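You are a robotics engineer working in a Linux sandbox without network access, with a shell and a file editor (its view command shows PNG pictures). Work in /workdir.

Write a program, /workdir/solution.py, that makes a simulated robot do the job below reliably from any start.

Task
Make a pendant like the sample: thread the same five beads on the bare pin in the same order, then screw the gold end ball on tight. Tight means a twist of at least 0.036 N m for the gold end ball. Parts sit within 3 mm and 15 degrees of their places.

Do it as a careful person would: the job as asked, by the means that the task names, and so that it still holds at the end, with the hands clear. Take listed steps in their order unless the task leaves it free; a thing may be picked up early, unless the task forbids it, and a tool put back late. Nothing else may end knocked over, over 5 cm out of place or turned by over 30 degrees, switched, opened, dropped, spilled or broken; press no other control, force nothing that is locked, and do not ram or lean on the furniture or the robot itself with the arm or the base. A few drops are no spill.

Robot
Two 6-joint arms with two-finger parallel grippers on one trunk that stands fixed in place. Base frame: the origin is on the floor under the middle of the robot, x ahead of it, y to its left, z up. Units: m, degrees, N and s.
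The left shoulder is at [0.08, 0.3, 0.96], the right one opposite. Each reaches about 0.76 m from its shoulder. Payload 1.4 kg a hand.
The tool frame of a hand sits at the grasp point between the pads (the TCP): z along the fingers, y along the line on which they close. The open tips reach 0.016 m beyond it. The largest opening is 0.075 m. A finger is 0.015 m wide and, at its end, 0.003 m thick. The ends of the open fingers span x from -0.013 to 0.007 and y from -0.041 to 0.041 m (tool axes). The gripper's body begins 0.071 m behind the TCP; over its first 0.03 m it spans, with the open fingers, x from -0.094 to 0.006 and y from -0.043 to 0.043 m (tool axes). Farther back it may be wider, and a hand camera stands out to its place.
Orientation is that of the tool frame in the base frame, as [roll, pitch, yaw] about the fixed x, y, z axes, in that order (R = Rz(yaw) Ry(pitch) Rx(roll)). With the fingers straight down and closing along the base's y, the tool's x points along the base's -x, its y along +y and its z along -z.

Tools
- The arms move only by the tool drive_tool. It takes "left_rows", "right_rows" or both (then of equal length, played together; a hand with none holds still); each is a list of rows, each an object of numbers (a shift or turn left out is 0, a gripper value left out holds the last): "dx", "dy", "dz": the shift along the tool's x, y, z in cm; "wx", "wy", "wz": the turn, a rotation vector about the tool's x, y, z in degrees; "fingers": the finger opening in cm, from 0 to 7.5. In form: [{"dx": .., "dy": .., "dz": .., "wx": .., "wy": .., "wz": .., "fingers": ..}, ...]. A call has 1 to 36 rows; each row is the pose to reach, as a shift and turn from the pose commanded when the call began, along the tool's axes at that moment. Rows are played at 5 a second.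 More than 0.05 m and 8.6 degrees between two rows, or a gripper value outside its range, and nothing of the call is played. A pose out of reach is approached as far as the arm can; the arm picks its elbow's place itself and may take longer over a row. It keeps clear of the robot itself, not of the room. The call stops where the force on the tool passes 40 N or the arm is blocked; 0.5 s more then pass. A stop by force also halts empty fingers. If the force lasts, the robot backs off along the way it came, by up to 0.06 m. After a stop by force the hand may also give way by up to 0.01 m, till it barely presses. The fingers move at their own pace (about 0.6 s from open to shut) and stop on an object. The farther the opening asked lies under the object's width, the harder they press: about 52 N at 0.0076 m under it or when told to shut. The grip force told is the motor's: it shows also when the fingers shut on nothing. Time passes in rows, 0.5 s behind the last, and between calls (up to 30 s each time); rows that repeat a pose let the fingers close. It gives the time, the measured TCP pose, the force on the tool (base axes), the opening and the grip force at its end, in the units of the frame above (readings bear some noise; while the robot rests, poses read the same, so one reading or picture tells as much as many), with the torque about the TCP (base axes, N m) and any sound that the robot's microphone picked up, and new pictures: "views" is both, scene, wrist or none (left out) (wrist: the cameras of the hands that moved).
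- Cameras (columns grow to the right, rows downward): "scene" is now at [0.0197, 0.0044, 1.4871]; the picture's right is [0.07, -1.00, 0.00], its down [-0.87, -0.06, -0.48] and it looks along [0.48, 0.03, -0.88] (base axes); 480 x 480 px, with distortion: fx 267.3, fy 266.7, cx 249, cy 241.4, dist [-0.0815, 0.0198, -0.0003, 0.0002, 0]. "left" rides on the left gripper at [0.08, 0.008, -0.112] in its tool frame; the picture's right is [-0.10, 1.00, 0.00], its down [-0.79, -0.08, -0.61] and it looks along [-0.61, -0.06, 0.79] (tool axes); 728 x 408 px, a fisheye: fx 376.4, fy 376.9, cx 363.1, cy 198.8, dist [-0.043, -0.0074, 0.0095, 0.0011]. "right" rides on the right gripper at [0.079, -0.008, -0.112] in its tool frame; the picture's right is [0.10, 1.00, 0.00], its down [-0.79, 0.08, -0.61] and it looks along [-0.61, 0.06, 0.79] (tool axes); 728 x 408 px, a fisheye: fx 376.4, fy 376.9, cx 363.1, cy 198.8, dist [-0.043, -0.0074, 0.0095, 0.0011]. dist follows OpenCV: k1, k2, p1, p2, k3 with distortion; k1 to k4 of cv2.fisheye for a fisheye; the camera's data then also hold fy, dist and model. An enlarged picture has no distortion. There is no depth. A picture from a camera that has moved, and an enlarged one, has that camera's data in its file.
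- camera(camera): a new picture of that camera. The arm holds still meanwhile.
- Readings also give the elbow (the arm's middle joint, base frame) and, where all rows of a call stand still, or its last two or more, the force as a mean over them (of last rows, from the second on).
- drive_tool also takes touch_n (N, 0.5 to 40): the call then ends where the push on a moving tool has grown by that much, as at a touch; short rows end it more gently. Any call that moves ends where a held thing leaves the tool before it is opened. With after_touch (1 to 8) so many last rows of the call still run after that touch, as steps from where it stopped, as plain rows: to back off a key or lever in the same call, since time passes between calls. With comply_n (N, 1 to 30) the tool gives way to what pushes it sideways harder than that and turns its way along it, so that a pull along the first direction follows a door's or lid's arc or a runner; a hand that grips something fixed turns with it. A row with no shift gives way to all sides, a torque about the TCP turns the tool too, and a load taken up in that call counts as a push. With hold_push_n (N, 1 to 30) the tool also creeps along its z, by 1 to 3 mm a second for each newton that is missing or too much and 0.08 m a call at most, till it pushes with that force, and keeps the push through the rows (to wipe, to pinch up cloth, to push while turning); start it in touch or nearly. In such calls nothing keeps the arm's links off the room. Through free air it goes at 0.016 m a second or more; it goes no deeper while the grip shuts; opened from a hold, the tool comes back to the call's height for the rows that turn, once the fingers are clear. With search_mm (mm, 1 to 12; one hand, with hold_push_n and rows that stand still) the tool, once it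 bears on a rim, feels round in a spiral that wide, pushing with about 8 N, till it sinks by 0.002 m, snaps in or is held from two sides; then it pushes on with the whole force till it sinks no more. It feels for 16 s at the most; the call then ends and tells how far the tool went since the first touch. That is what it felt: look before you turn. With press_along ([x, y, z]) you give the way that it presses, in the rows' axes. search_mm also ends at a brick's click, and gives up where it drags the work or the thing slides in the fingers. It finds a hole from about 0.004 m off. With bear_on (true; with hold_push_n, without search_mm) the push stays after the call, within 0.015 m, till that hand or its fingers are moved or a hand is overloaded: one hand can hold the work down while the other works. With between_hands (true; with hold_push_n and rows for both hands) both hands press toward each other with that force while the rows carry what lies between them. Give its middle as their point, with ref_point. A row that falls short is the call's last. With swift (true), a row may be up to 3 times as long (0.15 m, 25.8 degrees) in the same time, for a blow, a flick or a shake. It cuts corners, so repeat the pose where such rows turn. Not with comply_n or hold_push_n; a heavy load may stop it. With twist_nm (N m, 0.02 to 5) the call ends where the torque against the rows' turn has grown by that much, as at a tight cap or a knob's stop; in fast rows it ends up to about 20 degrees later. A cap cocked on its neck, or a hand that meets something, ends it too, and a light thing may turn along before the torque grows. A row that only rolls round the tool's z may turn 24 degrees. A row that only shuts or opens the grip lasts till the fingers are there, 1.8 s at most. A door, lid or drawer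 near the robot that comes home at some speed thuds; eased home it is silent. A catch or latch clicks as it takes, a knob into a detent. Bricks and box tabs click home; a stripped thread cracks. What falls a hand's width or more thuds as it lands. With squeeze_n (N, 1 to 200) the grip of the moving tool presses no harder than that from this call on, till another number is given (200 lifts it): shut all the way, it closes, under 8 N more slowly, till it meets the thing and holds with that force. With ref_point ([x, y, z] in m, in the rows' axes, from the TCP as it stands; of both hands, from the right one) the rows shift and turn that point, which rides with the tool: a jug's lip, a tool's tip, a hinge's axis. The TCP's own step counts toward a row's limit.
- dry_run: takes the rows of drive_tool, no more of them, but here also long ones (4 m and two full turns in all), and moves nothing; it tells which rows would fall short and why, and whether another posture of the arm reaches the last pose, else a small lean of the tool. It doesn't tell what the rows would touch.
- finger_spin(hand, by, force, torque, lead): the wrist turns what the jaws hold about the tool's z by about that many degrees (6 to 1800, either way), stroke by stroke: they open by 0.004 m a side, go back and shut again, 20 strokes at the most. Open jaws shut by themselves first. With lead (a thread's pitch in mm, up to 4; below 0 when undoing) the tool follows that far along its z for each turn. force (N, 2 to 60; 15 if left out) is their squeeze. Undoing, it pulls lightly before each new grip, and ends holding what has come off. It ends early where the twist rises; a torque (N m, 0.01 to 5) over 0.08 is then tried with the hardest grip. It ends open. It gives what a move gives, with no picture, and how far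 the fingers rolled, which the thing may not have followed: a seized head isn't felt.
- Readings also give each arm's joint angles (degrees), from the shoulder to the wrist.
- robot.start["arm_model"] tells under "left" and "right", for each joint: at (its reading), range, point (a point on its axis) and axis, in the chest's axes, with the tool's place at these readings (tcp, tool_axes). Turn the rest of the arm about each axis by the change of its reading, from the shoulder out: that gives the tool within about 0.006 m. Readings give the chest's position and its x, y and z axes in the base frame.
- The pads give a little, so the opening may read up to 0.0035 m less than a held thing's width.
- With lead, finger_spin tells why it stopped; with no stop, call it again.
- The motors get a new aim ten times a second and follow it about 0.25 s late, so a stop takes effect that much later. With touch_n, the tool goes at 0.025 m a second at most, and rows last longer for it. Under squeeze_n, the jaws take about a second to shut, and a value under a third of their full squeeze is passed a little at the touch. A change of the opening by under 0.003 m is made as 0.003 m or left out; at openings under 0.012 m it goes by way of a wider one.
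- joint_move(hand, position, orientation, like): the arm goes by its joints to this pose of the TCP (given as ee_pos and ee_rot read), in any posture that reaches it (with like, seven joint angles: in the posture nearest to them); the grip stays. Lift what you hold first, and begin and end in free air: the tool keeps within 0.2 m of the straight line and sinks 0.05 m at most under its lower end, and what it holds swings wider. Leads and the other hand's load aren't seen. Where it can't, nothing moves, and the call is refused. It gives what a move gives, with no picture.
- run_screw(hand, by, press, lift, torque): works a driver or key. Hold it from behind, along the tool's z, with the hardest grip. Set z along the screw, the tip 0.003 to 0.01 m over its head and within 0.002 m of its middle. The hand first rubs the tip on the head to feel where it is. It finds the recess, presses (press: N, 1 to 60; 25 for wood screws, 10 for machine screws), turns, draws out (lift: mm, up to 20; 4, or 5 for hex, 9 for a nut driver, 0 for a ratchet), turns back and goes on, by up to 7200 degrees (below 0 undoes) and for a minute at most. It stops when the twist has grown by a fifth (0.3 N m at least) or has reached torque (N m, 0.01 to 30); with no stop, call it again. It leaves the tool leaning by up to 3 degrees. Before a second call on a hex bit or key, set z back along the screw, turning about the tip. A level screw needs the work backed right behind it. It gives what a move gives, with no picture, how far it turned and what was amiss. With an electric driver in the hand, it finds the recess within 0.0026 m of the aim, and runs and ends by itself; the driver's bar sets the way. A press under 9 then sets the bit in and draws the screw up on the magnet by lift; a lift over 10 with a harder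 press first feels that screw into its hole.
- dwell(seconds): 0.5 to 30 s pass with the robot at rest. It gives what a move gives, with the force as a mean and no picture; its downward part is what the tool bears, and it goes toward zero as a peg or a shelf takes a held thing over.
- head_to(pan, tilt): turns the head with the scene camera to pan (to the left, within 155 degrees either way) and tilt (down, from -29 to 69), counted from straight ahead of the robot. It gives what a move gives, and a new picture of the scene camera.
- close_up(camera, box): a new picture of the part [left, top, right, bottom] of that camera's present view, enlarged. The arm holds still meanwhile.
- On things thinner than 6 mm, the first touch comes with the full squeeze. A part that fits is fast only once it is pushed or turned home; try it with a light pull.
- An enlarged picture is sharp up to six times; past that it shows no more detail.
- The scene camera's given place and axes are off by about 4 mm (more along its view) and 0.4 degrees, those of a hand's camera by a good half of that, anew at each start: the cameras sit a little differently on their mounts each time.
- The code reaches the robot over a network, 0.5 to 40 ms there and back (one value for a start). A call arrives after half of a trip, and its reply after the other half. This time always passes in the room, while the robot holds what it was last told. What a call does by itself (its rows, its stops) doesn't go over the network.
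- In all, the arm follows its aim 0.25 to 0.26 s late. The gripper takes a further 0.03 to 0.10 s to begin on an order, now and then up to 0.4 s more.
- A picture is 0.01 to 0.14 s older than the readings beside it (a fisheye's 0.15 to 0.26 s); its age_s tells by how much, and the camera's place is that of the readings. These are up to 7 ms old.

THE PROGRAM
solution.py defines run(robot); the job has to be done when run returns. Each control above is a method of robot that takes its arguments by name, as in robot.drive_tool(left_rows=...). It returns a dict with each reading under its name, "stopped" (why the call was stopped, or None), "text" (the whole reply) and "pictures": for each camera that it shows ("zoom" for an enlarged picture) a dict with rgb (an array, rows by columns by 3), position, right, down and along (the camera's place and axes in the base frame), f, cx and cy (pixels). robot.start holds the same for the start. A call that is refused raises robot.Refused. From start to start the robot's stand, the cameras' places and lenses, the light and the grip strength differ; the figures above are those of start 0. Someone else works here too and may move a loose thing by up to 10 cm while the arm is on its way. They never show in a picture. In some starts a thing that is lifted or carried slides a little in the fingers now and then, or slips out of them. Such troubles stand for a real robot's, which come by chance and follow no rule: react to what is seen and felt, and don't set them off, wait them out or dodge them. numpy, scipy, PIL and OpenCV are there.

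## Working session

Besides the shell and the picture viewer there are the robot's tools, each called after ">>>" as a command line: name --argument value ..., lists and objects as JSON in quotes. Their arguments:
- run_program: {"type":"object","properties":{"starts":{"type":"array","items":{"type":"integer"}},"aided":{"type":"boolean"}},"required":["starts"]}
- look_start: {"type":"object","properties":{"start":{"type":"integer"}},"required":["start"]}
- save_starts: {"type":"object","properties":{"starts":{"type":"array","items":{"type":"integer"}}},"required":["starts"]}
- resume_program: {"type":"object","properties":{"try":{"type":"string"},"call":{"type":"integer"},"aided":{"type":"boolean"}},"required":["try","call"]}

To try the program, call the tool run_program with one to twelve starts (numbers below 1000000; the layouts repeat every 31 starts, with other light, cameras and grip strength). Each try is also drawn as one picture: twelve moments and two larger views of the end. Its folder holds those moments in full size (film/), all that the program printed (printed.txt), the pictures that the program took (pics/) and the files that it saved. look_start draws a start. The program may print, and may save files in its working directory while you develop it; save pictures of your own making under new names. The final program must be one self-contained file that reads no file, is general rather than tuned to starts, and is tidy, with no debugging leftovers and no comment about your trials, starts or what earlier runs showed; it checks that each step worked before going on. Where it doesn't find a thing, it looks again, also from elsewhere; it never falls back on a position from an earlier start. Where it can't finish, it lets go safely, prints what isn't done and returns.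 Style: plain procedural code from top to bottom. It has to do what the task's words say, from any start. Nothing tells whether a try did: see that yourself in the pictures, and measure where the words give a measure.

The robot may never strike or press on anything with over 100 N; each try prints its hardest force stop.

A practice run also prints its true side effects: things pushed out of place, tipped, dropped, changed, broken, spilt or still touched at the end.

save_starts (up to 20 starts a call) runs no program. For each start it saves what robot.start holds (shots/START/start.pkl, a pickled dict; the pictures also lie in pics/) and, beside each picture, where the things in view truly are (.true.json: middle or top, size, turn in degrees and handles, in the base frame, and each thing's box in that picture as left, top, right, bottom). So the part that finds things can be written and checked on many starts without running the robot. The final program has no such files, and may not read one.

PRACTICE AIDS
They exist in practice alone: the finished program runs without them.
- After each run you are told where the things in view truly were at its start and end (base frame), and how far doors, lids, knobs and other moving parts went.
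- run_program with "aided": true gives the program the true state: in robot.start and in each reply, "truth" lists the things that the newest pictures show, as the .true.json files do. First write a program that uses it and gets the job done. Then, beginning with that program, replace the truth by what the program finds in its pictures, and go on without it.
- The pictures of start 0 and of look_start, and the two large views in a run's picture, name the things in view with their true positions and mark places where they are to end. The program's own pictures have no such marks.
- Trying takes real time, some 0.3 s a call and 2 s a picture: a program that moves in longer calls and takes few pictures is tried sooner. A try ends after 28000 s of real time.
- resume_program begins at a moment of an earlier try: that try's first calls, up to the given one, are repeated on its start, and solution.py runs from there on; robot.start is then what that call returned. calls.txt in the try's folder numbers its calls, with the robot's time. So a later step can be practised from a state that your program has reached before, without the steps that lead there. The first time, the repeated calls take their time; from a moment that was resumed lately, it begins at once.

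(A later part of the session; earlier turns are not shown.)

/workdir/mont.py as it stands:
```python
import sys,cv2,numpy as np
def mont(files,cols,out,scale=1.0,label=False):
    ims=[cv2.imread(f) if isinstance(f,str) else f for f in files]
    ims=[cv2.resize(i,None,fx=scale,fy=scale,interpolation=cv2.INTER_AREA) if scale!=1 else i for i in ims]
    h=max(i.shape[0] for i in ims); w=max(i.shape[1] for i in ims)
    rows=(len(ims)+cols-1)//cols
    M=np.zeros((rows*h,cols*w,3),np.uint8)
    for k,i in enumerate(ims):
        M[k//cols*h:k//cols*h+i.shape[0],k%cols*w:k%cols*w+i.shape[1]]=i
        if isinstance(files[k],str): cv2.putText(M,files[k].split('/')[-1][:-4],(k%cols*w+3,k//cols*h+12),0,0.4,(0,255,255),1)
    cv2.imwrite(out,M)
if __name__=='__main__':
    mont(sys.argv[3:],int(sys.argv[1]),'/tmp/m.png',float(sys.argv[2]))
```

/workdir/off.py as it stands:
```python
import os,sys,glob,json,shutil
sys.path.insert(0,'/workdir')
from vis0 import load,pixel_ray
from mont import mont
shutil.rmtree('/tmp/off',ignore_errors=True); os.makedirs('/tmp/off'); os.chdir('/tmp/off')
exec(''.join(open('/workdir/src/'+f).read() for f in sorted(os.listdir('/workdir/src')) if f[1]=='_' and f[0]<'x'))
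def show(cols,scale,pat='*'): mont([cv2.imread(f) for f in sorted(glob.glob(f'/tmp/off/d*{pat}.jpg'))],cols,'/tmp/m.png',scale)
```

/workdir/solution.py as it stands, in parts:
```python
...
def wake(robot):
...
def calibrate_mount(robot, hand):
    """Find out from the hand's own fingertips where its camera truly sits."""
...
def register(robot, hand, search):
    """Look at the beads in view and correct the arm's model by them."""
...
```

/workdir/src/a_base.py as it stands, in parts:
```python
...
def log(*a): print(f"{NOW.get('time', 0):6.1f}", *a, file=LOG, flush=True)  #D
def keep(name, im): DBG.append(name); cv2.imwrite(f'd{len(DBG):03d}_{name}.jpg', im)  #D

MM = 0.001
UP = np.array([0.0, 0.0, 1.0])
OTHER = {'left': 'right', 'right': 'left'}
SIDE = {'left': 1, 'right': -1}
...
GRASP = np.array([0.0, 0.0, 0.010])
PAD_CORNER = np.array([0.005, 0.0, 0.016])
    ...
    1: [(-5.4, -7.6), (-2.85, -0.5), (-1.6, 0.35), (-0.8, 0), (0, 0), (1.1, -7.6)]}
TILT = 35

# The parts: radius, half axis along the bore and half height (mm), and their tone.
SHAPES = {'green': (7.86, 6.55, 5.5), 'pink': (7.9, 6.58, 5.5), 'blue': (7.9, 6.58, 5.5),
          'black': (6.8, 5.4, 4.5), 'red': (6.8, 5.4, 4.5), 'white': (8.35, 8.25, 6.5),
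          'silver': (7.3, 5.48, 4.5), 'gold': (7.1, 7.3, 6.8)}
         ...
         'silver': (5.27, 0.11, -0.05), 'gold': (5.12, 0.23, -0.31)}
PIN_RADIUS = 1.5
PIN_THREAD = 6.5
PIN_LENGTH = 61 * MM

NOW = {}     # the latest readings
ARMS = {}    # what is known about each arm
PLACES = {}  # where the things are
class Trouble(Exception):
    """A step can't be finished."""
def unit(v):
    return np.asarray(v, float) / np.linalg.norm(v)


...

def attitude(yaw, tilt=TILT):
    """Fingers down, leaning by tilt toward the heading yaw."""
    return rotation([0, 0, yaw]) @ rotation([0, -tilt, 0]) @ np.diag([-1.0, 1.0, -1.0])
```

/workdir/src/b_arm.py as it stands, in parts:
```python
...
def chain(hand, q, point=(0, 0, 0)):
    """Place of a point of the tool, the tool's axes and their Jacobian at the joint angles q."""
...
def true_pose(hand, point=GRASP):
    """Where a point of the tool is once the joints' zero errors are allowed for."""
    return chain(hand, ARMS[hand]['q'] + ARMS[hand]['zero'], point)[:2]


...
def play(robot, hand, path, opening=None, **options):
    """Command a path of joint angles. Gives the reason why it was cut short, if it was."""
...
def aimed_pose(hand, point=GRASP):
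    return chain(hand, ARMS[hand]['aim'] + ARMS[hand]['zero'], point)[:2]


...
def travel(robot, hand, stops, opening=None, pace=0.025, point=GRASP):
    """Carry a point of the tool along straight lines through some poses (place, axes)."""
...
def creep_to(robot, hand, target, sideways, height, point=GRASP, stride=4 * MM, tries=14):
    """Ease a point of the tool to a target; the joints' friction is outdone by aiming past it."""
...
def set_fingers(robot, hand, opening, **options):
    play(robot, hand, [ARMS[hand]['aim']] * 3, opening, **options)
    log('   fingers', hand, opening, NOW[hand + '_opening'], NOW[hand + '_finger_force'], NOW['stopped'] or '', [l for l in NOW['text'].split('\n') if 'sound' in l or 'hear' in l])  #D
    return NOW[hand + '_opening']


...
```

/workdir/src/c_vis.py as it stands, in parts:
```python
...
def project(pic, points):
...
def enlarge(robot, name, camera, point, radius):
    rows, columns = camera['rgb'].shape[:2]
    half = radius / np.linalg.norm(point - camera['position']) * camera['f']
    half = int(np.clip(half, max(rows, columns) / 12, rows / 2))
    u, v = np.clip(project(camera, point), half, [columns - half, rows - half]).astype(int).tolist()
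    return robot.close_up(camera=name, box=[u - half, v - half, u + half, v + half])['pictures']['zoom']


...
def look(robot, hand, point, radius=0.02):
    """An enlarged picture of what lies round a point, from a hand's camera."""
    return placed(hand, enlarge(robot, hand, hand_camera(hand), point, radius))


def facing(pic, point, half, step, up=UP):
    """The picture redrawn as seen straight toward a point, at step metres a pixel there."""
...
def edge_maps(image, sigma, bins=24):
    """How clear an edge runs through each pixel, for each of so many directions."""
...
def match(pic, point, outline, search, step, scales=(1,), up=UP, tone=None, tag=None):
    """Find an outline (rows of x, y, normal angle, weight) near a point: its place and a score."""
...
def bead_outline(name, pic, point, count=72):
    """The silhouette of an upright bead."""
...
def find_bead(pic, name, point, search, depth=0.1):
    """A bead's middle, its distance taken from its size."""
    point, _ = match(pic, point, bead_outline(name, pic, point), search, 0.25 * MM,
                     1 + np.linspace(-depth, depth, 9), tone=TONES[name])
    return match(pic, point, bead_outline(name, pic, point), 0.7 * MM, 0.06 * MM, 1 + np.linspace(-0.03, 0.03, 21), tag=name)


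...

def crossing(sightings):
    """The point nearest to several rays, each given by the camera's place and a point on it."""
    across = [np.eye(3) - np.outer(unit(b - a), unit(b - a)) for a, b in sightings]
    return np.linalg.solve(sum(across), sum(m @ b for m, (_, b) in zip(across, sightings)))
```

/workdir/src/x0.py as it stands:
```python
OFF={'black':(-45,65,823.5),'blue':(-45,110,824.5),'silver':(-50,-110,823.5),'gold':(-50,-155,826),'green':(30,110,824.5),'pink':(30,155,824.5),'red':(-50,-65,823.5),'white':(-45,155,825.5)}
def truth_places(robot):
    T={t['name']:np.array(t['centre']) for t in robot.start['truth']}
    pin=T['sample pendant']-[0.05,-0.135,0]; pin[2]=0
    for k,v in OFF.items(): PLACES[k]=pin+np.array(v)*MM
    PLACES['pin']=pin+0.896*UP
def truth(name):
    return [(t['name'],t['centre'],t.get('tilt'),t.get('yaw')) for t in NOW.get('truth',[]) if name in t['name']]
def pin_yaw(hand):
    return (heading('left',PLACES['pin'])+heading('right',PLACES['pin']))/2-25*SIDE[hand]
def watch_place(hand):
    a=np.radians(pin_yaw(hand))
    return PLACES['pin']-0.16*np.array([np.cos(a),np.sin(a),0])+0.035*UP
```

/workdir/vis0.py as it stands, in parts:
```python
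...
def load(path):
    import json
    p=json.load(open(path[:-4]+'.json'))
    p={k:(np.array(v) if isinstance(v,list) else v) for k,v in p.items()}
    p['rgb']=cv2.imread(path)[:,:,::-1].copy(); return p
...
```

```bash
cd /workdir; grep -v 'creep\|STORED\|fingers' runs/023_start7/dbg.txt | sed "s/('gold', //; s/('bare', //; s/\.0,/,/g" | cut -c1-200
```

```text
 261.9 before 0 6 [[1, 0, 1.0], 63, 1), [0, 0, -39.0], -90, 1)] [0.74 0.6  0.5 ] [-1.9, -0.6, 0.6] [-0.05, -0.01, 0.0]
 263.9   at 20 [[3, 1, 0.0], 43, 2), [1, 0, -39.0], -90, 2)] [ 1.3   3.03 -0.2 ] [2.2, 1, 1.8] [0.03, 0.03, 0.03] 6.8 []
 265.9   at 0 [[3, 1, 0.0], 23, 2), [1, 0, -39.0], -90, 2)] [ 1.5   2.67 -0.64] [1.6, 1.3, 2.3] [-0.03, 0, 0.04] 6.5 []
 267.9   at -20 [[1, -1, 0.0], 3, 1), [0, -1, -39.0], -91, 1)] [ 0.22  0.69 -0.07] [-3.5, -3.1, -0.5] [0.06, -0.05, 0.03] 6.8 []
 270.0   at -40 [[1, -2, 0.0], -17, 1), [0, -1, -38.0], -92, 1)] [0.41 0.05 0.81] [-4.1, -3.1, 0.2] [0.01, -0.02, 0.04] 6.9 []
 270.0 time: 270.0
left_ee_pos: [0.3948, 0.2999, 0.9767]
left_ee_rot: [179.6, -0.4, 179.4]
left_wrist_force: [-0.1, -0.3, -0.2]
left_mean force: [0.4, 0.11, -0.05]
left_moment: [0, -0.02, -0.01]
left_opening: 0.0335
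left_finger_force: 0.0
left_joint angles: [0.3, 24.3, 0, 75.8, 80.2, 90.4, -0.3]
left_elbow: [0.189, 0.2991, 1.201]
right_ee_pos: [0.5223, -0.0021, 0.9045]
right_ee_rot: [178.4, 35.2, 168.6]
right_wrist_force: [-4.1, -3.1, 0.2]
right_mean force: [-4.09, -3.96, 0.17]
right_moment: [0.01, -0.02, 0.04]
right_opening: 0.0133
right_finger_force: 6.9
right_joint angles: [37.2, 49.3, 0, 54.4, 50, 114.4, 42.2]
right_elbow: [0.2349, -0.1671, 1.1321]
right joints allow a turn about the tool's z of: [70, -160.0]
chest position: [-0.0001, 0.0001, 0.9601]
chest axes: [[1, 0, 0.0], [0, 1, 0.0], [0, 0, 1.0]]
head pan, tilt: [-0.5, 54.4]
 271.4 after 0 [[0, 0, 0.0], -17, 0), [0, 0, -39.0], -92, 0)]
 279.7 before 1 6 [[2, 0, 0.0], -16, 1), [1, 0, -39.0], -90, 1)] [1.34 1.9  1.08] [-4.2, -1.8, -0.7] [-0.01, -0.05, -0.01]
 281.7   at 20 [[3, 1, 0.0], -35, 2), [1, 1, -39.0], -90, 2)] [1.6  3.05 0.45] [2.4, 1.9, 2.7] [-0.03, 0, 0.08] 7.1 []
 283.7   at 0 [[3, 1, 0.0], -55, 2), [1, 0, -39.0], -90, 2)] [1.94 3.04 0.19] [2.3, 2.1, 1.8] [0, -0.01, 0.05] 7.1 []
 285.7   at -20 [[0, -1, 0.0], -75, 1), [0, 0, -39.0], -92, 1)] [0.16 0.86 0.82] [-1.3, -0.9, 0.4] [0.02, -0.01, 0.02] 6.8 []
 287.7   at -40 [[0, -2, 0.0], -95, 1), [0, -1, -38.0], -92, 1)] [-0.1  -0.08  1.72] [-4, -3.7, -0.1] [0.01, 0.02, 0.04] 6.3 []
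 289.1 after 1 [[0, 0, 0.0], -94, 0), [0, 0, -39.0], -92, 0)]
 297.2 before 2 6 [[1, 0, 0.0], -94, 1), [1, 0, -39.0], -91, 1)] [ 0.4   0.38 -0.48] [-0.5, 1, 0.9] [-0.06, 0.04, 0.01]
 299.2   at 20 [[3, 1, 0.0], -111, 2), [1, 1, -39.0], -90, 2)] [ 1.1   3.04 -0.85] [0.6, 0.2, 1.2] [-0.05, -0.02, 0.08] 8.9 []
 301.2   at 0 [[3, 1, 0.0], -131, 2), [1, 1, -39.0], -90, 2)] [ 1.39  2.76 -1.06] [2.3, 0.3, 0.8] [-0.01, 0.02, 0.03] 9.0 []
 303.2   at -20 [[1, -1, 0.0], -150, 1), [1, -1, -38.0], -91, 1)] [ 0.1   0.31 -0.66] [-4, -2, -1.2] [0.02, -0.04, 0.01] 8.4 []
 305.2   at -40 [[0, -2, 0.0], -171, 1), [0, -1, -38.0], -92, 1)] [-0.6  0.2  0.5] [-3.2, -3, -0.7] [0.04, 0, 0.03] 8.6 []
 306.6 after 2 [[0, 0, 0.0], -170, 0), [0, 0, -39.0], -92, 0)]
 314.7 before 3 6 [[1, 1, 0.0], -170, 1), [1, 0, -39.0], -91, 1)] [0.52 1.01 0.22] [-0.7, 0.3, 1.7] [-0.03, 0.01, -0.02]
 316.7   at 20 [[3, 1, 0.0], 171, 2), [1, 1, -39.0], -90, 2)] [ 0.88  2.85 -0.63] [1.3, 1.1, 2.6] [0, 0.03, 0.06] 6.8 []
 318.7   at 0 [[3, 1, 0.0], 150, 2), [1, 1, -39.0], -90, 2)] [ 1.09  2.86 -0.61] [3.5, 2, 1.7] [0.01, 0.03, 0.06] 7.2 []
 320.7   at -20 [[0, -1, 0.0], 130, 1), [0, 0, -39.0], -92, 1)] [-0.8   0.57 -0.17] [-3.2, -2.4, -1.0] [0.04, -0.02, 0.03] 6.9 []
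 322.8   at -40 [[0, -1, 0.0], 110, 1), [0, -1, -38.0], -92, 1)] [-0.51  0.11  0.6 ] [-2.8, -2.8, 0.9] [0.02, -0.02, -0.01] 6.5 []
 324.2 after 3 [[0, 0, 0.0], 110, 0), [0, 0, -39.0], -92, 0)]
 332.3 before 4 6 [[1, 0, 0.0], 112, 1), [1, 0, -39.0], -90, 1)] [1.04 0.39 1.25] [0.3, 0.7, 0.8] [-0.04, 0.08, -0.01]
 334.3   at 20 [[3, 1, 0.0], 92, 2), [1, 1, -39.0], -90, 2)] [1.   3.02 0.82] [2.3, 1.4, 2.6] [-0.02, 0.02, 0.05] 6.6 []
 336.3   at 0 [[3, 1, 0.0], 72, 2), [1, 1, -39.0], -90, 2)] [1.43 2.92 0.4 ] [1.6, 0.8, 3.1] [-0.01, -0.01, 0.05] 7.1 []
 338.3   at -20 [[0, -1, 0.0], 52, 1), [0, 0, -39.0], -92, 0)] [-0.68  0.88  0.72] [-3.5, -2.3, 0.1] [0.05, -0.05, 0.03] 6.6 []
 340.3   at -40 [[1, -1, 0.0], 32, 1), [0, -1, -38.0], -92, 1)] [-0.2   0.21  1.73] [-3, -2.9, -0.6] [0.03, 0.01, 0.03] 7.0 []
 341.7 after 4 [[0, 0, 0.0], 32, 0), [0, 0, -39.0], -91, 0)]
 349.8 before 5 6 [[1, 0, 0.0], 33, 1), [1, 0, -39.0], -91, 1)] [ 0.82 -0.65 -2.02] [-3.6, -1.2, 0.6] [0.01, -0.05, -0.04]
 351.9   at 20 [[3, 1, 0.0], 14, 2), [1, 0, -39.0], -90, 2)] [ 0.17  2.07 -2.68] [2.5, 1.9, 2.1] [0.02, 0.01, 0.04] 6.1 []
 353.9   at 0 [[3, 1, 0.0], -5, 2), [1, 0, -39.0], -90, 2)] [ 0.38  1.96 -2.88] [2.4, 1.3, 2.0] [0.01, 0.01, 0.05] 6.5 []
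 355.9   at -20 [[0, -2, 0.0], -25, 1), [0, -1, -38.0], -92, 1)] [-2.13  0.02 -2.14] [-3.2, -2.4, -0.7] [0.02, -0.01, 0.06] 6.1 []
 357.9   at -40 [[0, -2, 0.0], -45, 2), [0, -1, -38.0], -92, 2)] [-1.86 -0.15 -1.24] [-2.9, -3, -1.1] [0.05, -0.03, 0.05] 5.7 []
 359.3 after 5 [[0, 0, 0.0], -44, 0), [0, 0, -39.0], -91, 0)]
 367.4 before 6 6 [[1, 0, 0.0], -44, 1), [1, 0, -39.0], -91, 1)] [ 1.02  0.57 -1.18] [-1.2, -0.3, -0.2] [-0.01, -0.02, -0.02]
 369.4   at 20 [[3, 1, 0.0], -61, 2), [1, 1, -39.0], -90, 2)] [ 0.67  2.71 -1.9 ] [0.4, 0.7, 1.4] [0.04, -0.02, 0.06] 6.3 []
 371.5   at 0 [[2, 1, 0.0], -69, 2), [1, 1, -39.0], -90, 2)] [ 1.3   2.61 -2.11] [2, 1.2, 1.7] [0.01, 0.02, 0.04] 7.6 []
 373.5   at -20 [[0, 0, 0.0], -73, 0), [0, 0, -39.0], -92, 0)] [-1.41  1.89 -1.69] [-3.3, -3.1, 0.5] [0.07, -0.01, 0.05] 7.8 []
 375.5   at -40 [[0, 0, 0.0], -73, 0), [0, 0, -39.0], -92, 0)] [-1.76  1.81 -0.91] [-2.2, -3.1, -0.7] [0.04, 0.04, 0.08] 6.8 []
 376.9 after 6 [[0, 0, 0.0], -72, 0), [0, 0, -39.0], -91, 0)]
 386.1 before 7 10 [[0, 0, 1.0], -72, 0), [0, 0, -37.0], -91, 0)] [-0.45 -0.07 -4.96] [-3.2, -0.3, 0.3] [0.03, -0.07, -0.01]
 388.1   at 20 [[1, 0, 1.0], -82, 0), [0, 0, -38.0], -92, 0)] [-0.86  2.04 -5.62] [2.5, 2.5, 1.0] [0.04, 0.02, 0.02] 11.1 []
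 390.1   at 0 [[0, 0, 0.0], -82, 0), [0, 0, -38.0], -92, 0)] [ 0.45  2.52 -5.7 ] [3.8, 1.8, 0.6] [0.02, -0.01, 0.05] 9.6 []
 392.2   at -20 [[-1, -1, 0.0], -83, 1), [0, -1, -38.0], -92, 1)] [-0.83  0.65 -5.29] [-1.1, -0.4, -0.3] [0.01, 0.05, 0.08] 10.7 []
 394.2   at -40 [[-2, -2, 1.0], -81, 2), [-1, -1, -38.0], -91, 2)] [-0.86 -0.03 -3.93] [-2.7, -3.2, 0.2] [0.03, 0, 0.07] 9.1 []
 395.6 after 7 [[0, 0, 0.0], -80, 0), [0, 0, -39.0], -90, 0)]
 404.6 before 8 10 [[1, 0, 0.0], -80, 1), [1, 0, -39.0], -90, 1)] [ 1.24  0.99 -0.27] [-0.8, 0.3, 0.6] [-0.06, 0.01, -0.04]
 406.7   at 20 [[2, 1, 0.0], -81, 2), [1, 0, -39.0], -91, 1)] [ 0.99  3.63 -1.2 ] [3.8, 1, 2.6] [-0.01, 0.01, 0.1] 11.6 []
 408.7   at 0 [[1, 0, 0.0], -81, 1), [1, 0, -39.0], -91, 1)] [ 2.03  3.22 -1.7 ] [3.7, 1.5, 1.5] [0, 0.04, 0.07] 10.2 []
 410.7   at -20 [[0, -1, 0.0], -83, 1), [0, 0, -39.0], -92, 1)] [-0.18  1.17 -0.95] [-0.4, -1.4, -0.2] [-0.02, 0, 0.07] 11.9 []
 412.7   at -40 [[0, -1, 0.0], -82, 1), [0, 0, -39.0], -92, 1)] [-0.62  0.4  -0.38] [-1.7, -1.9, -0.1] [0.04, 0.03, 0.05] 10.3 []
 414.2 after 8 [[0, 0, 0.0], -82, 0), [0, 0, -39.0], -92, 0)]
 422.1 before 9 15 [[0, 0, 0.0], -81, 0), [0, 0, -39.0], -91, 0)] [-0.19  0.52 -2.45] [-2.8, -0.6, 0.6] [0, -0.05, -0.05]
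 424.1   at 20 [[1, 1, 0.0], -83, 1), [0, 1, -39.0], -92, 1)] [-0.46  3.22 -3.26] [4, 1.6, 1.3] [-0.01, 0.01, 0.09] 12.2 []
 426.1   at 0 [[0, 1, 0.0], -82, 0), [0, 0, -39.0], -92, 0)] [ 0.54  2.95 -3.73] [1.3, 0.4, 0.9] [0.02, -0.02, 0.04] 10.8 []
 428.1   at -20 [[0, -1, 0.0], -83, 1), [0, 0, -39.0], -92, 1)] [-1.34  0.87 -2.88] [-0.4, -2, 0.0] [-0.01, -0.02, 0.1] 12.1 []
 430.1   at -40 [[0, -1, 0.0], -82, 1), [0, 0, -38.0], -92, 1)] [-2.06  0.7  -1.85] [-2.6, -2.5, -0.4] [0.04, 0, 0.03] 10.8 []
 431.5 after 9 [[0, 0, 0.0], -82, 0), [0, 0, -39.0], -92, 0)]
 439.8 before 10 20 [[1, 0, 0.0], -81, 1), [1, 0, -39.0], -91, 1)] [ 0.4  -0.48 -1.19] [-2, -0.1, 1.0] [-0.04, -0.01, -0.02]
 441.8   at 20 [[1, 1, 0.0], -83, 1), [0, 1, -39.0], -93, 1)] [-0.74  2.9  -1.57] [1.1, 1.4, 1.1] [0.03, -0.04, 0.11] 17.9 []
 443.8   at 0 [[0, 0, 0.0], -83, 0), [0, 0, -39.0], -92, 0)] [ 1.21  3.24 -1.32] [2.4, 1, 2.2] [0.04, -0.01, 0.03] 17.1 []
 445.9   at -20 [[0, 0, 0.0], -83, 0), [0, 0, -39.0], -93, 0)] [ 0.73  1.86 -0.89] [0.2, -0.8, 1.1] [0, 0.01, 0.14] 17.8 []
 447.9   at -40 [[0, -1, 0.0], -83, 1), [0, 0, -39.0], -92, 1)] [-0.51  1.23  0.12] [-2.5, -3.2, 0.4] [0.03, -0.02, 0.06] 17.2 []
 449.1 after 10 [[0, 0, 0.0], -82, 0), [0, 0, -39.0], -92, 0)]
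 456.6 before 11 30 [[0, 0, 0.0], -82, 0), [0, 0, -39.0], -92, 0)] [-0.09  0.36  0.19] [-0.5, 0.5, 1.7] [-0.04, 0.03, -0.04]
 458.6   at 20 [[1, 1, 0.0], -83, 1), [0, 0, -39.0], -93, 1)] [-0.02  3.45 -0.12] [2.3, 0.9, 3.7] [-0.04, -0.01, 0.18] 30.1 []
 460.6   at 0 [[0, 1, 0.0], -83, 0), [0, 0, -39.0], -93, 0)] [1.63 3.89 0.06] [-0.5, -1, 0.8] [0.04, -0.07, 0.17] 28.4 []
 462.6   at -20 [[0, 0, 0.0], -84, 0), [0, 0, -39.0], -93, 0)] [0.33 2.16 0.31] [-2.1, -2.5, 0.3] [0.05, -0.01, 0.22] 29.2 []
 464.6   at -40 [[0, 0, 0.0], -83, 0), [0, 0, -39.0], -93, 0)] [-0.69  1.56  1.62] [-2.9, -2.8, 0.2] [0.03, -0.03, 0.14] 28.6 []
 466.0 after 11 [[0, 0, 0.0], -82, 0), [0, 0, -39.0], -92, 0)]
 473.3 before 12 50 [[0, 0, 0.0], -82, 0), [0, 0, -39.0], -92, 0)] [-0.49 -0.46  0.87] [-2.7, 0.5, 0.6] [-0.04, 0.02, -0.03]
 475.3   at 20 [[0, 1, 0.0], -85, 0), [0, 0, -39.0], -95, 0)] [-1.15  2.63  0.54] [2.9, 0.5, 3.2] [-0.08, 0.06, 0.43] 54.0 []
 477.3   at 0 [[0, 0, 0.0], -84, 0), [0, 0, -39.0], -94, 0)] [1.01 2.96 0.43] [0.2, -0.2, 1.0] [-0.01, -0.03, 0.31] 54.5 []
 479.3   at -20 [[0, 0, -1.0], -86, 0), [0, 0, -39.0], -96, 0)] [1.43 2.85 0.99] [-1.8, -3.5, 0.4] [0, -0.03, 0.44] 53.7 []
 481.3   at -40 [[0, 0, -1.0], -85, 0), [0, 0, -39.0], -94, 0)] [-0.01  1.94  1.89] [-1.7, -3.7, 0.3] [0.05, 0.01, 0.32] 54.1 []
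 482.7 after 12 [[0, 0, 0.0], -81, 0), [0, 0, -39.0], -91, 0)]
```

```bash
cd /workdir
python3 - <<'E'
exec(open('/workdir/off.py').read())
A,P,S=pickle.load(open('/workdir/runs/020_start7/s.pkl','rb'))
ims=[]
for tag,hand,pic,point,pose,q in S:
    if tag=='pin' and len(ims)<3:
        im,_,_,_=facing(pic,point+np.array([0.002,-0.002,0]),0.011,0.04*MM)
        ims.append(im.astype(np.uint8)[:,:,::-1])
mont(ims,3,'/tmp/m.png',1)
E
```

```text
(no output)
```

View /tmp/m.png

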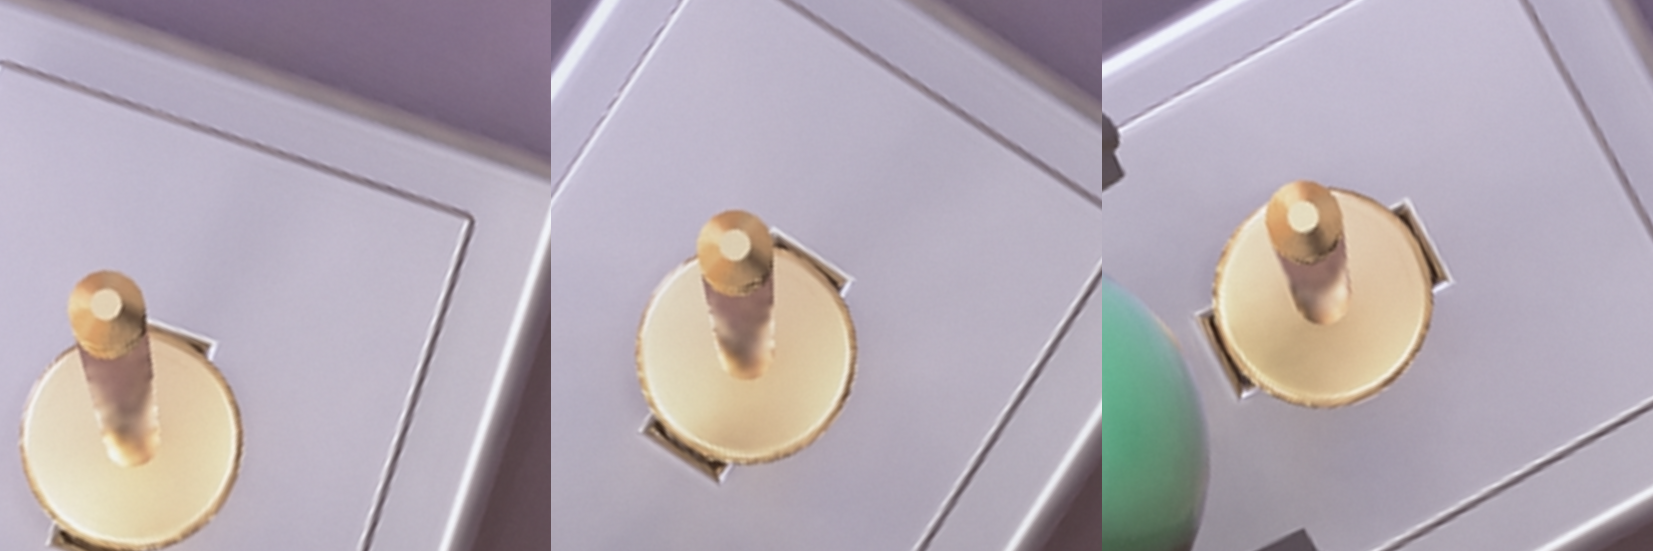

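```bash
cd /workdir; cp -r src src_old; python3 - <<'E'
s=open('src/a_base.py').read()
s=s.replace("TILT = 35\n","""
# Leaning one way the hand's camera looks at the fingertips from the side; leaning the other way,
# with the wrist rolled round, it looks straight down on them.
SIDE_TILT = 35
OVERHEAD_LEAN = 25
OVERHEAD_ROLL = -113
""").replace("tilt=TILT","tilt=SIDE_TILT")
s=s.replace("PIN_RADIUS = 1.5\n","MOUTH_RADII = (1.9, 2.7)\nPIN_RADIUS = 1.5\nPIN_FLAT = 0.62\n").replace("PIN_LENGTH = 61 * MM\n","PIN_LENGTH = 61 * MM\nHOLDER_TO_TIP = 63 * MM\n")
open('src/a_base.py','w').write(s)

s=open('src/b_arm.py').read()
s+='''

def overhead_joints(hand, place):
    """The joint angles that put the grasp point at a place, with the camera right above it."""
    def misfit(q):
        p, R, _ = chain(hand, np.r_[q, OVERHEAD_ROLL], GRASP)
        return np.r_[(p - place) * 5, R[2, 1], R[2, 0] - np.sin(np.radians(OVERHEAD_LEAN))]
    return np.r_[least_squares(misfit, [40, 40, 80, 55, 115]).x, OVERHEAD_ROLL]


def overhead(hand, place):
    return chain(hand, overhead_joints(hand, place) + ARMS[hand]['zero'] * [0, 0, 0, 0, 0, 0])[1]


def swing(robot, hand, q, opening=None):
    """Go to other joint angles through free air."""
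    start = ARMS[hand]['aim']
    count = 1 + int(np.abs(q - start).max() / 6)
    stopped = play(robot, hand, [start + (q - start) * min(1, k / count) for k in range(1, count + 2)], opening)
    if stopped:
        raise Trouble(f'the {hand} arm was stopped: {stopped}')
'''
open('src/b_arm.py','w').write(s)

s=open('src/c_vis.py').read()
s=s.replace('''def crossing(''','''def rings(*radii):
    """Outline rows of circles (mm) about one middle."""
    angle = (np.arange(48) + 0.5) * 2 * np.pi / 48
    return np.vstack([np.c_[r * MM * np.cos(angle), r * MM * np.sin(angle), angle, np.ones(48)] for r in radii])


def at_height(pic, point, height):
    """The point of the same ray that lies at a height."""
    ray = point - pic['position']
    return pic['position'] + ray * (height - pic['position'][2]) / ray[2]


def find_tip(pic, tip, search):
    """The tip of the pin from above: a small flat within the rim of its cone."""
    seen, _ = match(pic, tip, rings(PIN_FLAT, PIN_RADIUS), search, 0.07 * MM)
    seen, score = match(pic, seen, rings(PIN_FLAT, PIN_RADIUS), 0.3 * MM, 0.04 * MM, tag='tip')
    return at_height(pic, seen, tip[2]), score


def holder_edges(pic, middle, fingertips, ahead):
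    """The edges of the pin's holder drawn on a level grid, without what the hand or the beads hide."""
    grid = np.arange(-300, 301) * 0.12 * MM
    points = middle + grid[None, :, None] * [1, 0, 0] + grid[:, None, None] * [0, 1, 0]
    uv = project(pic, points).astype(np.float32)
    image = cv2.remap(pic['rgb'].astype(np.float32), uv[..., 0], uv[..., 1], cv2.INTER_LINEAR)
    free = ((uv > 12) & (uv < np.array(pic['rgb'].shape[1::-1]) - 12)).all(-1)
    free &= (points - at_height(pic, fingertips, middle[2])) @ ahead > 5 * MM
    free &= np.linalg.norm(points - middle, axis=-1) > 15 * MM
    return np.dstack(edge_maps(image, 1.5, 4)) * free[..., None]


def shift_between(first, second):
    """How far the second of two level edge drawings has moved from the first, and how alike they are."""
    reach = 50
    score = cv2.matchTemplate(cv2.copyMakeBorder(second, *[reach] * 4, cv2.BORDER_CONSTANT), first, cv2.TM_CCORR)
    i, j = np.unravel_index(score.argmax(), score.shape)
    if True:  #D
        o = np.dstack([np.roll(first.max(2), (i - reach, j - reach), (0, 1)), second.max(2), second.max(2)])  #D
        keep('holder', cv2.resize(np.clip(o * 255, 0, 255).astype(np.uint8), (300, 300), interpolation=cv2.INTER_AREA))  #D
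    return np.array([j - reach, i - reach, 0]) * 0.12 * MM, float(score.max() / np.median(score))


def crossing(''')
open('src/c_vis.py','w').write(s)

open('src/f_pick.py','w').write('''

# ---------------------------------------------------------------- picking

def half_height(name):
    return SHAPES[name][2] * MM


def in_hand(hand, pic, name, held):
    """Where the part sits in the hand (tool axes), where its lower mouth is, and the score."""
    place, tool = true_pose(hand, held)
    seen, score = match(pic, place, bead_outline(name, pic, place), 4 * MM, 0.1 * MM, (0.98, 1, 1.02), tag=name)
    seen = at_height(pic, seen, place[2])
    axis = half_height(name) * UP
    if name != 'gold':
        top, clear = match(pic, seen + axis, rings(*MOUTH_RADII), 3 * MM, 0.08 * MM, tag='mouth')
        axis = at_height(pic, top, seen[2] + axis[2]) - seen
        log('     mouth', round(clear, 2), 'tilt', np.degrees(axis[:2] / axis[2]))  #D
    return held + tool.T @ (seen - place), seen - axis, score


def pick(robot, hand, name):
    bead = PLACES[name]
    tool = overhead(hand, bead)
    travel(robot, hand, [(np.r_[bead[:2], PLACES['pin'][2] + 0.025], tool), (bead + 0.035 * UP, tool)], opening=0.028)
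    search = 15 * MM
    for rise in (0.018, 0.007, 0, 0, 0, 0, 0, 0):
        pic = look(robot, hand, bead)
        seen, score = find_bead(pic, name, bead, search, 0.05)
        bead, search = at_height(pic, seen, PLACES[name][2]), 5 * MM
        miss = bead - true_pose(hand)[0]
        log('pick', name, 'miss', miss / MM, round(miss @ tool[:, 1] / MM, 2), 'score', round(score, 2), 'vs map', (seen - PLACES[name]) / MM)  #D
        if abs(miss @ tool[:, 1]) < 0.5 * MM and np.linalg.norm(miss[:2]) < 1.2 * MM and abs(miss[2]) < 2 * MM:
            break
        creep_to(robot, hand, bead + rise * UP, 0.4 * MM if rise == 0 else 1.5 * MM, (2 if rise == 0 else 4) * MM, stride=0.02, tries=3)
    place, tool = true_pose(hand)
    held = GRASP + tool.T @ (bead - place)
    set_fingers(robot, hand, 0, squeeze_n=10)
    log('  gripped', in_hand(hand, look(robot, hand, bead), name, held)[0] / MM)  #D
    place, tool = aimed_pose(hand)
    travel(robot, hand, [(place + 0.025 * UP, tool)], pace=0.004)
    held, mouth, score = in_hand(hand, look(robot, hand, true_pose(hand, held)[0]), name, held)
    log('  lifted', held / MM, round(score, 2), NOW[hand + '_opening'])  #D
    return held
''')
open('src/g_thread.py','w').write('''

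# ---------------------------------------------------------------- threading

def thread(robot, hand, name, held, depth):
    """Lower the held part over the pin, till its lower mouth is that deep below the tip."""
    tip = PLACES['pin']
    tool = overhead(hand, tip + 0.01 * UP)
    ahead = unit(tool[:, 2] * [1, 1, 0])
    place, axes = aimed_pose(hand, held)
    beside = tip - 0.018 * ahead + (half_height(name) + 0.012) * UP
    travel(robot, hand, [(np.r_[place[:2], tip[2] + 0.03], axes), (beside + 0.012 * UP, tool), (beside, tool)], point=held)
    pic = look(robot, hand, tip, 0.03)
    tip, score = find_tip(pic, tip, 10 * MM)
    log('tip', name, (tip - PLACES['pin']) / MM, round(score, 2))  #D
    holder = tip - HOLDER_TO_TIP * UP
    first = holder_edges(pic, holder, true_pose(hand, PAD_CORNER)[0], ahead)
    for k in range(20):
        held, mouth, score = in_hand(hand, pic, name, held)
        drift, alike = shift_between(first, holder_edges(pic, holder, true_pose(hand, PAD_CORNER)[0], ahead))
        miss = tip + drift - mouth
        off, gap = np.linalg.norm(miss[:2]), -miss[2]
        log('  miss', miss / MM, 'drift', drift[:2] / MM, round(alike, 1), 'held', held / MM, round(score, 2), 'truth', truth_of(name), NOW[hand + '_wrist_force'])  #D
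        if gap < 2 * MM - depth:
            return True
        if gap < -1 * MM:
            miss[2] += -depth
        elif off < 0.7 * MM and gap < 5.5 * MM:
            miss[2] += -3 * MM
        else:
            miss[2] = -np.clip(gap - 4 * MM, -2 * MM, 4 * MM)
        creep_to(robot, hand, true_pose(hand, held)[0] + miss, 0.4 * MM, 1.5 * MM, held, 0.02 if k == 0 else 4 * MM, 3)
        pic = look(robot, hand, tip, 0.03)
        if name == 'gold' and gap < -3 * MM: return True  #D
    return False
''')
open('src/x9.py','w').write('''
def truth_of(name):
    for t in NOW.get('seen truth',[]):
        if name in t['name']: return ((np.array(t['centre'])-PLACES['pin'])/MM).round().tolist(),t.get('tilt')
def store(name,**k):
    pickle.dump((ARMS,PLACES,k),open(name+'.pkl','wb')); log('STORED',name)
def park(robot,hand):
    place,tool=aimed_pose(hand)
    P=np.array([0.33,0.36*SIDE[hand],0.97])
    travel(robot,hand,[(np.r_[place[:2],max(place[2],0.925)],tool)])
    swing(robot,hand,overhead_joints(hand,P)-ARMS[hand]['zero'])
def run(robot):
    wake(robot); truth_places(robot)
    for hand in OTHER:
        p,R=true_pose(hand)
        travel(robot,hand,[(p+0.09*UP,R)],opening=0.034)
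        calibrate_mount(robot,hand)
        swing(robot,hand,overhead_joints(hand,np.array([0.33,0.36*SIDE[hand],0.97])))
    current=None
    for name in ('green','silver','white','pink','black','gold'):
        hand=max(OTHER,key=lambda h:min(overhead_joints(h,P)[2] for P in (PLACES[name],PLACES['pin']+0.02*UP)))
        log('HAND',name,hand,overhead_joints(hand,PLACES[name]),overhead_joints(hand,PLACES['pin']+0.02*UP))
        if hand!=current:
            if current: park(robot,current)
            P=np.r_[PLACES[name][:2]*0.7+PLACES['pin'][:2]*0.3-[0.03,0],0.94]
            swing(robot,hand,overhead_joints(hand,P)-ARMS[hand]['zero'],0.075)
            if not ARMS[hand]['sightings']:
                register(robot,hand,0.03)
                P=PLACES['pin']+[-0.03,0,0.03]
                travel(robot,hand,[(P,overhead(hand,P))])
                register(robot,hand,0.012)
            current=hand
        held=pick(robot,hand,name)
        thread(robot,hand,name,held,5*MM if name=='gold' else half_height(name)+5*MM)
        set_fingers(robot,hand,0.028)
        place,tool=aimed_pose(hand)
        travel(robot,hand,[(np.r_[place[:2],0.925],tool)],pace=0.008)
        look(robot,hand,PLACES['pin'])
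        log('RESULT',name,truth_of(name))
        store(name)
''')
s=open('src/c_vis.py').read()
s=s.replace("    return robot.close_up(camera=name, box=[u - half, v - half, u + half, v + half])['pictures']['zoom']",
"""    reply = robot.close_up(camera=name, box=[u - half, v - half, u + half, v + half])
    NOW['seen truth'] = reply.get('truth', [])  #D
    return reply['pictures']['zoom']""")
open('src/c_vis.py','w').write(s)
E
cat > mk.sh <<'E'
#!/bin/bash
cd /workdir/src && cat [a-h]_*.py "$@" > ../solution.py && cd .. && python3 -m py_compile solution.py
E
./mk.sh x0.py x9.py
```

```text
(no output)
```

>>> run_program --starts '[5]' --aided true

```text
start 5: the program crashed; ended at 13 s after 7 calls; force stops 0; side effects: none; picture: runs/024_start5/film.png
truly, at the start (base frame, m): green glass bead middle [0.455, 0.06, 0.824], turned -90.0 degrees; fluted silver bead middle [0.375, -0.16, 0.823], turned -90.0 degrees; white pearl bead middle [0.38, 0.105, 0.825], turned -90.0 degrees; pink glass bead middle [0.455, 0.105, 0.824], turned -90.0 degrees; black glass bead middle [0.38, 0.015, 0.823], turned -90.0 degrees; gold end ball middle [0.375, -0.205, 0.826], turned -90.0 degrees; sample pendant middle [0.475, -0.185, 0.861], turned -90.0 degrees; red glass bead middle [0.375, -0.115, 0.823], turned -90.0 degrees; terminal enter key middle [0.601, -0.224, 0.827], slid to -0.0 (shut 0.0, open 0.002); terminal zero key middle [0.601, -0.2, 0.827], slid to -0.0 (shut 0.0, open 0.002); packing drawer middle [0.503, 0.2, 0.699], slid to 0.0 (shut 0.0, open 0.28); terminal nine key middle [0.622, -0.224, 0.827], slid to -0.0 (shut 0.0, open 0.002); terminal clear key middle [0.601, -0.176, 0.827], slid to -0.0 (shut 0.0, open 0.002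); blue glass bead middle [0.38, 0.06, 0.824], turned -90.0 degrees; terminal eight key middle [0.622, -0.2, 0.827], slid to -0.0 (shut 0.0, open 0.002); bare pendant pin middle [0.425, -0.05, 0.857], turned -90.0 degrees
truly, at the end (base frame, m): green glass bead middle [0.455, 0.06, 0.824], turned -90.0 degrees; fluted silver bead middle [0.375, -0.16, 0.823], turned -90.0 degrees; white pearl bead middle [0.38, 0.105, 0.825], turned -90.0 degrees; pink glass bead middle [0.455, 0.105, 0.824], turned -90.0 degrees; black glass bead middle [0.38, 0.015, 0.823], turned -90.0 degrees; gold end ball middle [0.375, -0.205, 0.826], turned -90.0 degrees; sample pendant middle [0.475, -0.185, 0.861], turned -90.0 degrees; red glass bead middle [0.375, -0.115, 0.823], turned -90.0 degrees; terminal enter key middle [0.601, -0.224, 0.827], slid to -0.0 (shut 0.0, open 0.002); blue glass bead middle [0.38, 0.06, 0.824], turned -90.0 degrees; bare pendant pin middle [0.425, -0.05, 0.857], turned -90.0 degrees; terminal zero key middle [0.601, -0.2, 0.827], slid to -0.0 (shut 0.0, open 0.002); terminal nine key middle [0.622, -0.224, 0.827], slid to -0.0 (shut 0.0, open 0.002); bead board middle [0.425, -0.05, 0.816], turned -90.0 degrees; terminal clear key middle [0.601, -0.176, 0.827], slid to -0.0 (shut 0.0, open 0.002); terminal eight key middle [0.622, -0.2, 0.827], slid to -0.0 (shut 0.0, open 0.002)
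truly, parts that move: terminal enter key slides from 0 (shut) to 2 (open) mm: -0 at the start, -0 to -0 on the way, -0 at the end; terminal zero key slides from 0 (shut) to 2 (open) mm: -0 at the start, -0 to -0 on the way, -0 at the end; packing drawer slides from 0 (shut) to 280 (open) mm: 0 at the start, 0 to 0 on the way, 0 at the end; terminal nine key slides from 0 (shut) to 2 (open) mm: -0 at the start, -0 to -0 on the way, -0 at the end; terminal clear key slides from 0 (shut) to 2 (open) mm: -0 at the start, -0 to -0 on the way, -0 at the end; terminal eight key slides from 0 (shut) to 2 (open) mm: -0 at the start, -0 to -0 on the way, -0 at the end; terminal seven key slides from 0 (shut) to 2 (open) mm: -0 at the start, -0 to -0 on the way, -0 at the end
Traceback (most recent call last):
  File "solution.py", line 620, in run
    swing(robot,hand,overhead_joints(hand,P)-ARMS[hand]['zero'],0.075)
    ~~~~~^^^^^^^^^^^^^^^^^^^^^^^^^^^^^^^^^^^^^^^^^^^^^^^^^^^^^^^^^^^^^
  File "solution.py", line 211, in swing
    stopped = play(robot, hand, [start + (q - start) * min(1, k / count) for k in range(1, count + 2)], opening)
  File "solution.py", line 131, in play
    stopped = note(robot.drive_tool(**{hand + '_rows': rows}, **options))['stopped']
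                   ~~~~~~~~~~~~~~~~^^^^^^^^^^^^^^^^^^^^^^^^^^^^^^^^^^^^^
Refused: row 4 steps farther than a row can; nothing moved
```

```bash
cd /workdir; grep -v 'creep\|STORED' runs/024_start5/dbg.txt | cut -c1-190
```

```text
   1.6 mount left [-2.23 -0.04 -2.94] 1.009559349987596 [ 0.19 33.68  0.05]
   8.3 mount right [ 0.99 -1.29 -1.77] 1.013859666231722 [  0.05 -34.23   0.31]
  13.3 HAND green left [  44.66   37.52   97.5    35.48  113.23 -113.  ] [  56.01   40.29   70.61   59.59  113.23 -113.  ]
```

```bash
cd /workdir; sed -i 's|count = 1 + int(np.abs(q - start).max() / 6)|count = 1 + int(np.linalg.norm((q - start) * [1.4, 1.4, 1.2, 1, 1, 1]) / 5)|' src/b_arm.py; ./mk.sh x0.py x9.py
```

```text
(no output)
```

>>> run_program --starts '[5]' --aided true

```text
start 5: the program crashed; ended at 257 s after 247 calls; force stops 0; side effects: pe pin is still touched; picture: runs/025_start5/film.png
truly, at the start (base frame, m): green glass bead middle [0.455, 0.06, 0.824], turned -90.0 degrees; fluted silver bead middle [0.375, -0.16, 0.823], turned -90.0 degrees; white pearl bead middle [0.38, 0.105, 0.825], turned -90.0 degrees; pink glass bead middle [0.455, 0.105, 0.824], turned -90.0 degrees; black glass bead middle [0.38, 0.015, 0.823], turned -90.0 degrees; gold end ball middle [0.375, -0.205, 0.826], turned -90.0 degrees; sample pendant middle [0.475, -0.185, 0.861], turned -90.0 degrees; red glass bead middle [0.375, -0.115, 0.823], turned -90.0 degrees; terminal enter key middle [0.601, -0.224, 0.827], slid to -0.0 (shut 0.0, open 0.002); terminal zero key middle [0.601, -0.2, 0.827], slid to -0.0 (shut 0.0, open 0.002); packing drawer middle [0.503, 0.2, 0.699], slid to 0.0 (shut 0.0, open 0.28); terminal nine key middle [0.622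, -0.224, 0.827], slid to -0.0 (shut 0.0, open 0.002); terminal clear key middle [0.601, -0.176, 0.827], slid to -0.0 (shut 0.0, open 0.002); blue glass bead middle [0.38, 0.06, 0.824], turned -90.0 degrees; terminal eight key middle [0.622, -0.2, 0.827], slid to -0.0 (shut 0.0, open 0.002); bare pendant pin middle [0.425, -0.05, 0.857], turned -90.0 degrees
truly, at the end (base frame, m): green glass bead middle [0.424, -0.05, 0.842], turned -94.0 degrees; fluted silver bead middle [0.424, -0.051, 0.852], turned -92.0 degrees; white pearl bead middle [0.632, -0.035, 0.809], turned 175.0 degrees; pink glass bead middle [0.455, 0.105, 0.824], turned -90.0 degrees; black glass bead middle [0.38, 0.015, 0.823], turned -90.0 degrees; gold end ball middle [0.375, -0.205, 0.826], turned -90.0 degrees; bare pendant pin middle [0.424, -0.051, 0.858], turned -89.0 degrees; bead board middle [0.425, -0.05, 0.816], turned -90.0 degrees; red glass bead middle [0.375, -0.115, 0.823], turned -90.0 degrees; blue glass bead middle [0.38, 0.06, 0.824], turned -90.0 degrees; sample pendant middle [0.475, -0.185, 0.861], turned -90.0 degrees; terminal clear key middle [0.601, -0.176, 0.827], slid to -0.0 (shut 0.0, open 0.002); pink gift card middle [0.63, -0.085, 0.8], turned -2.0 degrees; terminal zero key middle [0.601, -0.2, 0.827], slid to -0.0 (shut 0.0, open 0.002); terminal seven key middle [0.622, -0.176, 0.827], slid to -0.0 (shut 0.0, open 0.002); guarantee card middle [0.65, -0.002, 0.8], turned -90.0 degrees
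truly, parts that move: terminal enter key slides from 0 (shut) to 2 (open) mm: -0 at the start, -0 to -0 on the way, -0 at the end; terminal zero key slides from 0 (shut) to 2 (open) mm: -0 at the start, -0 to -0 on the way, -0 at the end; packing drawer slides from 0 (shut) to 280 (open) mm: 0 at the start, 0 to 0 on the way, 0 at the end; terminal nine key slides from 0 (shut) to 2 (open) mm: -0 at the start, -0 to -0 on the way, -0 at the end; terminal clear key slides from 0 (shut) to 2 (open) mm: -0 at the start, -0 to -0 on the way, -0 at the end; terminal eight key slides from 0 (shut) to 2 (open) mm: -0 at the start, -0 to -0 on the way, -0 at the end; terminal seven key slides from 0 (shut) to 2 (open) mm: -0 at the start, -0 to -0 on the way, -0 at the end
Traceback (most recent call last):
  File "solution.py", line 628, in run
    thread(robot,hand,name,held,5*MM if name=='gold' else half_height(name)+5*MM)
    ~~~~~~^^^^^^^^^^^^^^^^^^^^^^^^^^^^^^^^^^^^^^^^^^^^^^^^^^^^^^^^^^^^^^^^^^^^^^^
  File "solution.py", line 578, in thread
    creep_to(robot, hand, true_pose(hand, held)[0] + miss, 0.4 * MM, 1.5 * MM, held, 0.02 if k == 0 else 4 * MM, 3)
    ~~~~~~~~^^^^^^^^^^^^^^^^^^^^^^^^^^^^^^^^^^^^^^^^^^^^^^^^^^^^^^^^^^^^^^^^^^^^^^^^^^^^^^^^^^^^^^^^^^^^^^^^^^^^^^^
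  File "solution.py", line 179, in creep_to
    travel(robot, hand, [(aim + step, tool)], pace=2 * MM, point=point)
    ~~~~~~^^^^^^^^^^^^^^^^^^^^^^^^^^^^^^^^^^^^^^^^^^^^^^^^^^^^^^^^^^^^^
  File "solution.py", line 167, in travel
    raise Trouble(f'the {hand} arm was stopped: {stopped}')
<run_path>.Trouble: the right arm was stopped: stopped in row 4 (right hand): the held thing left the tool; the commanded pose is now the measured one
```

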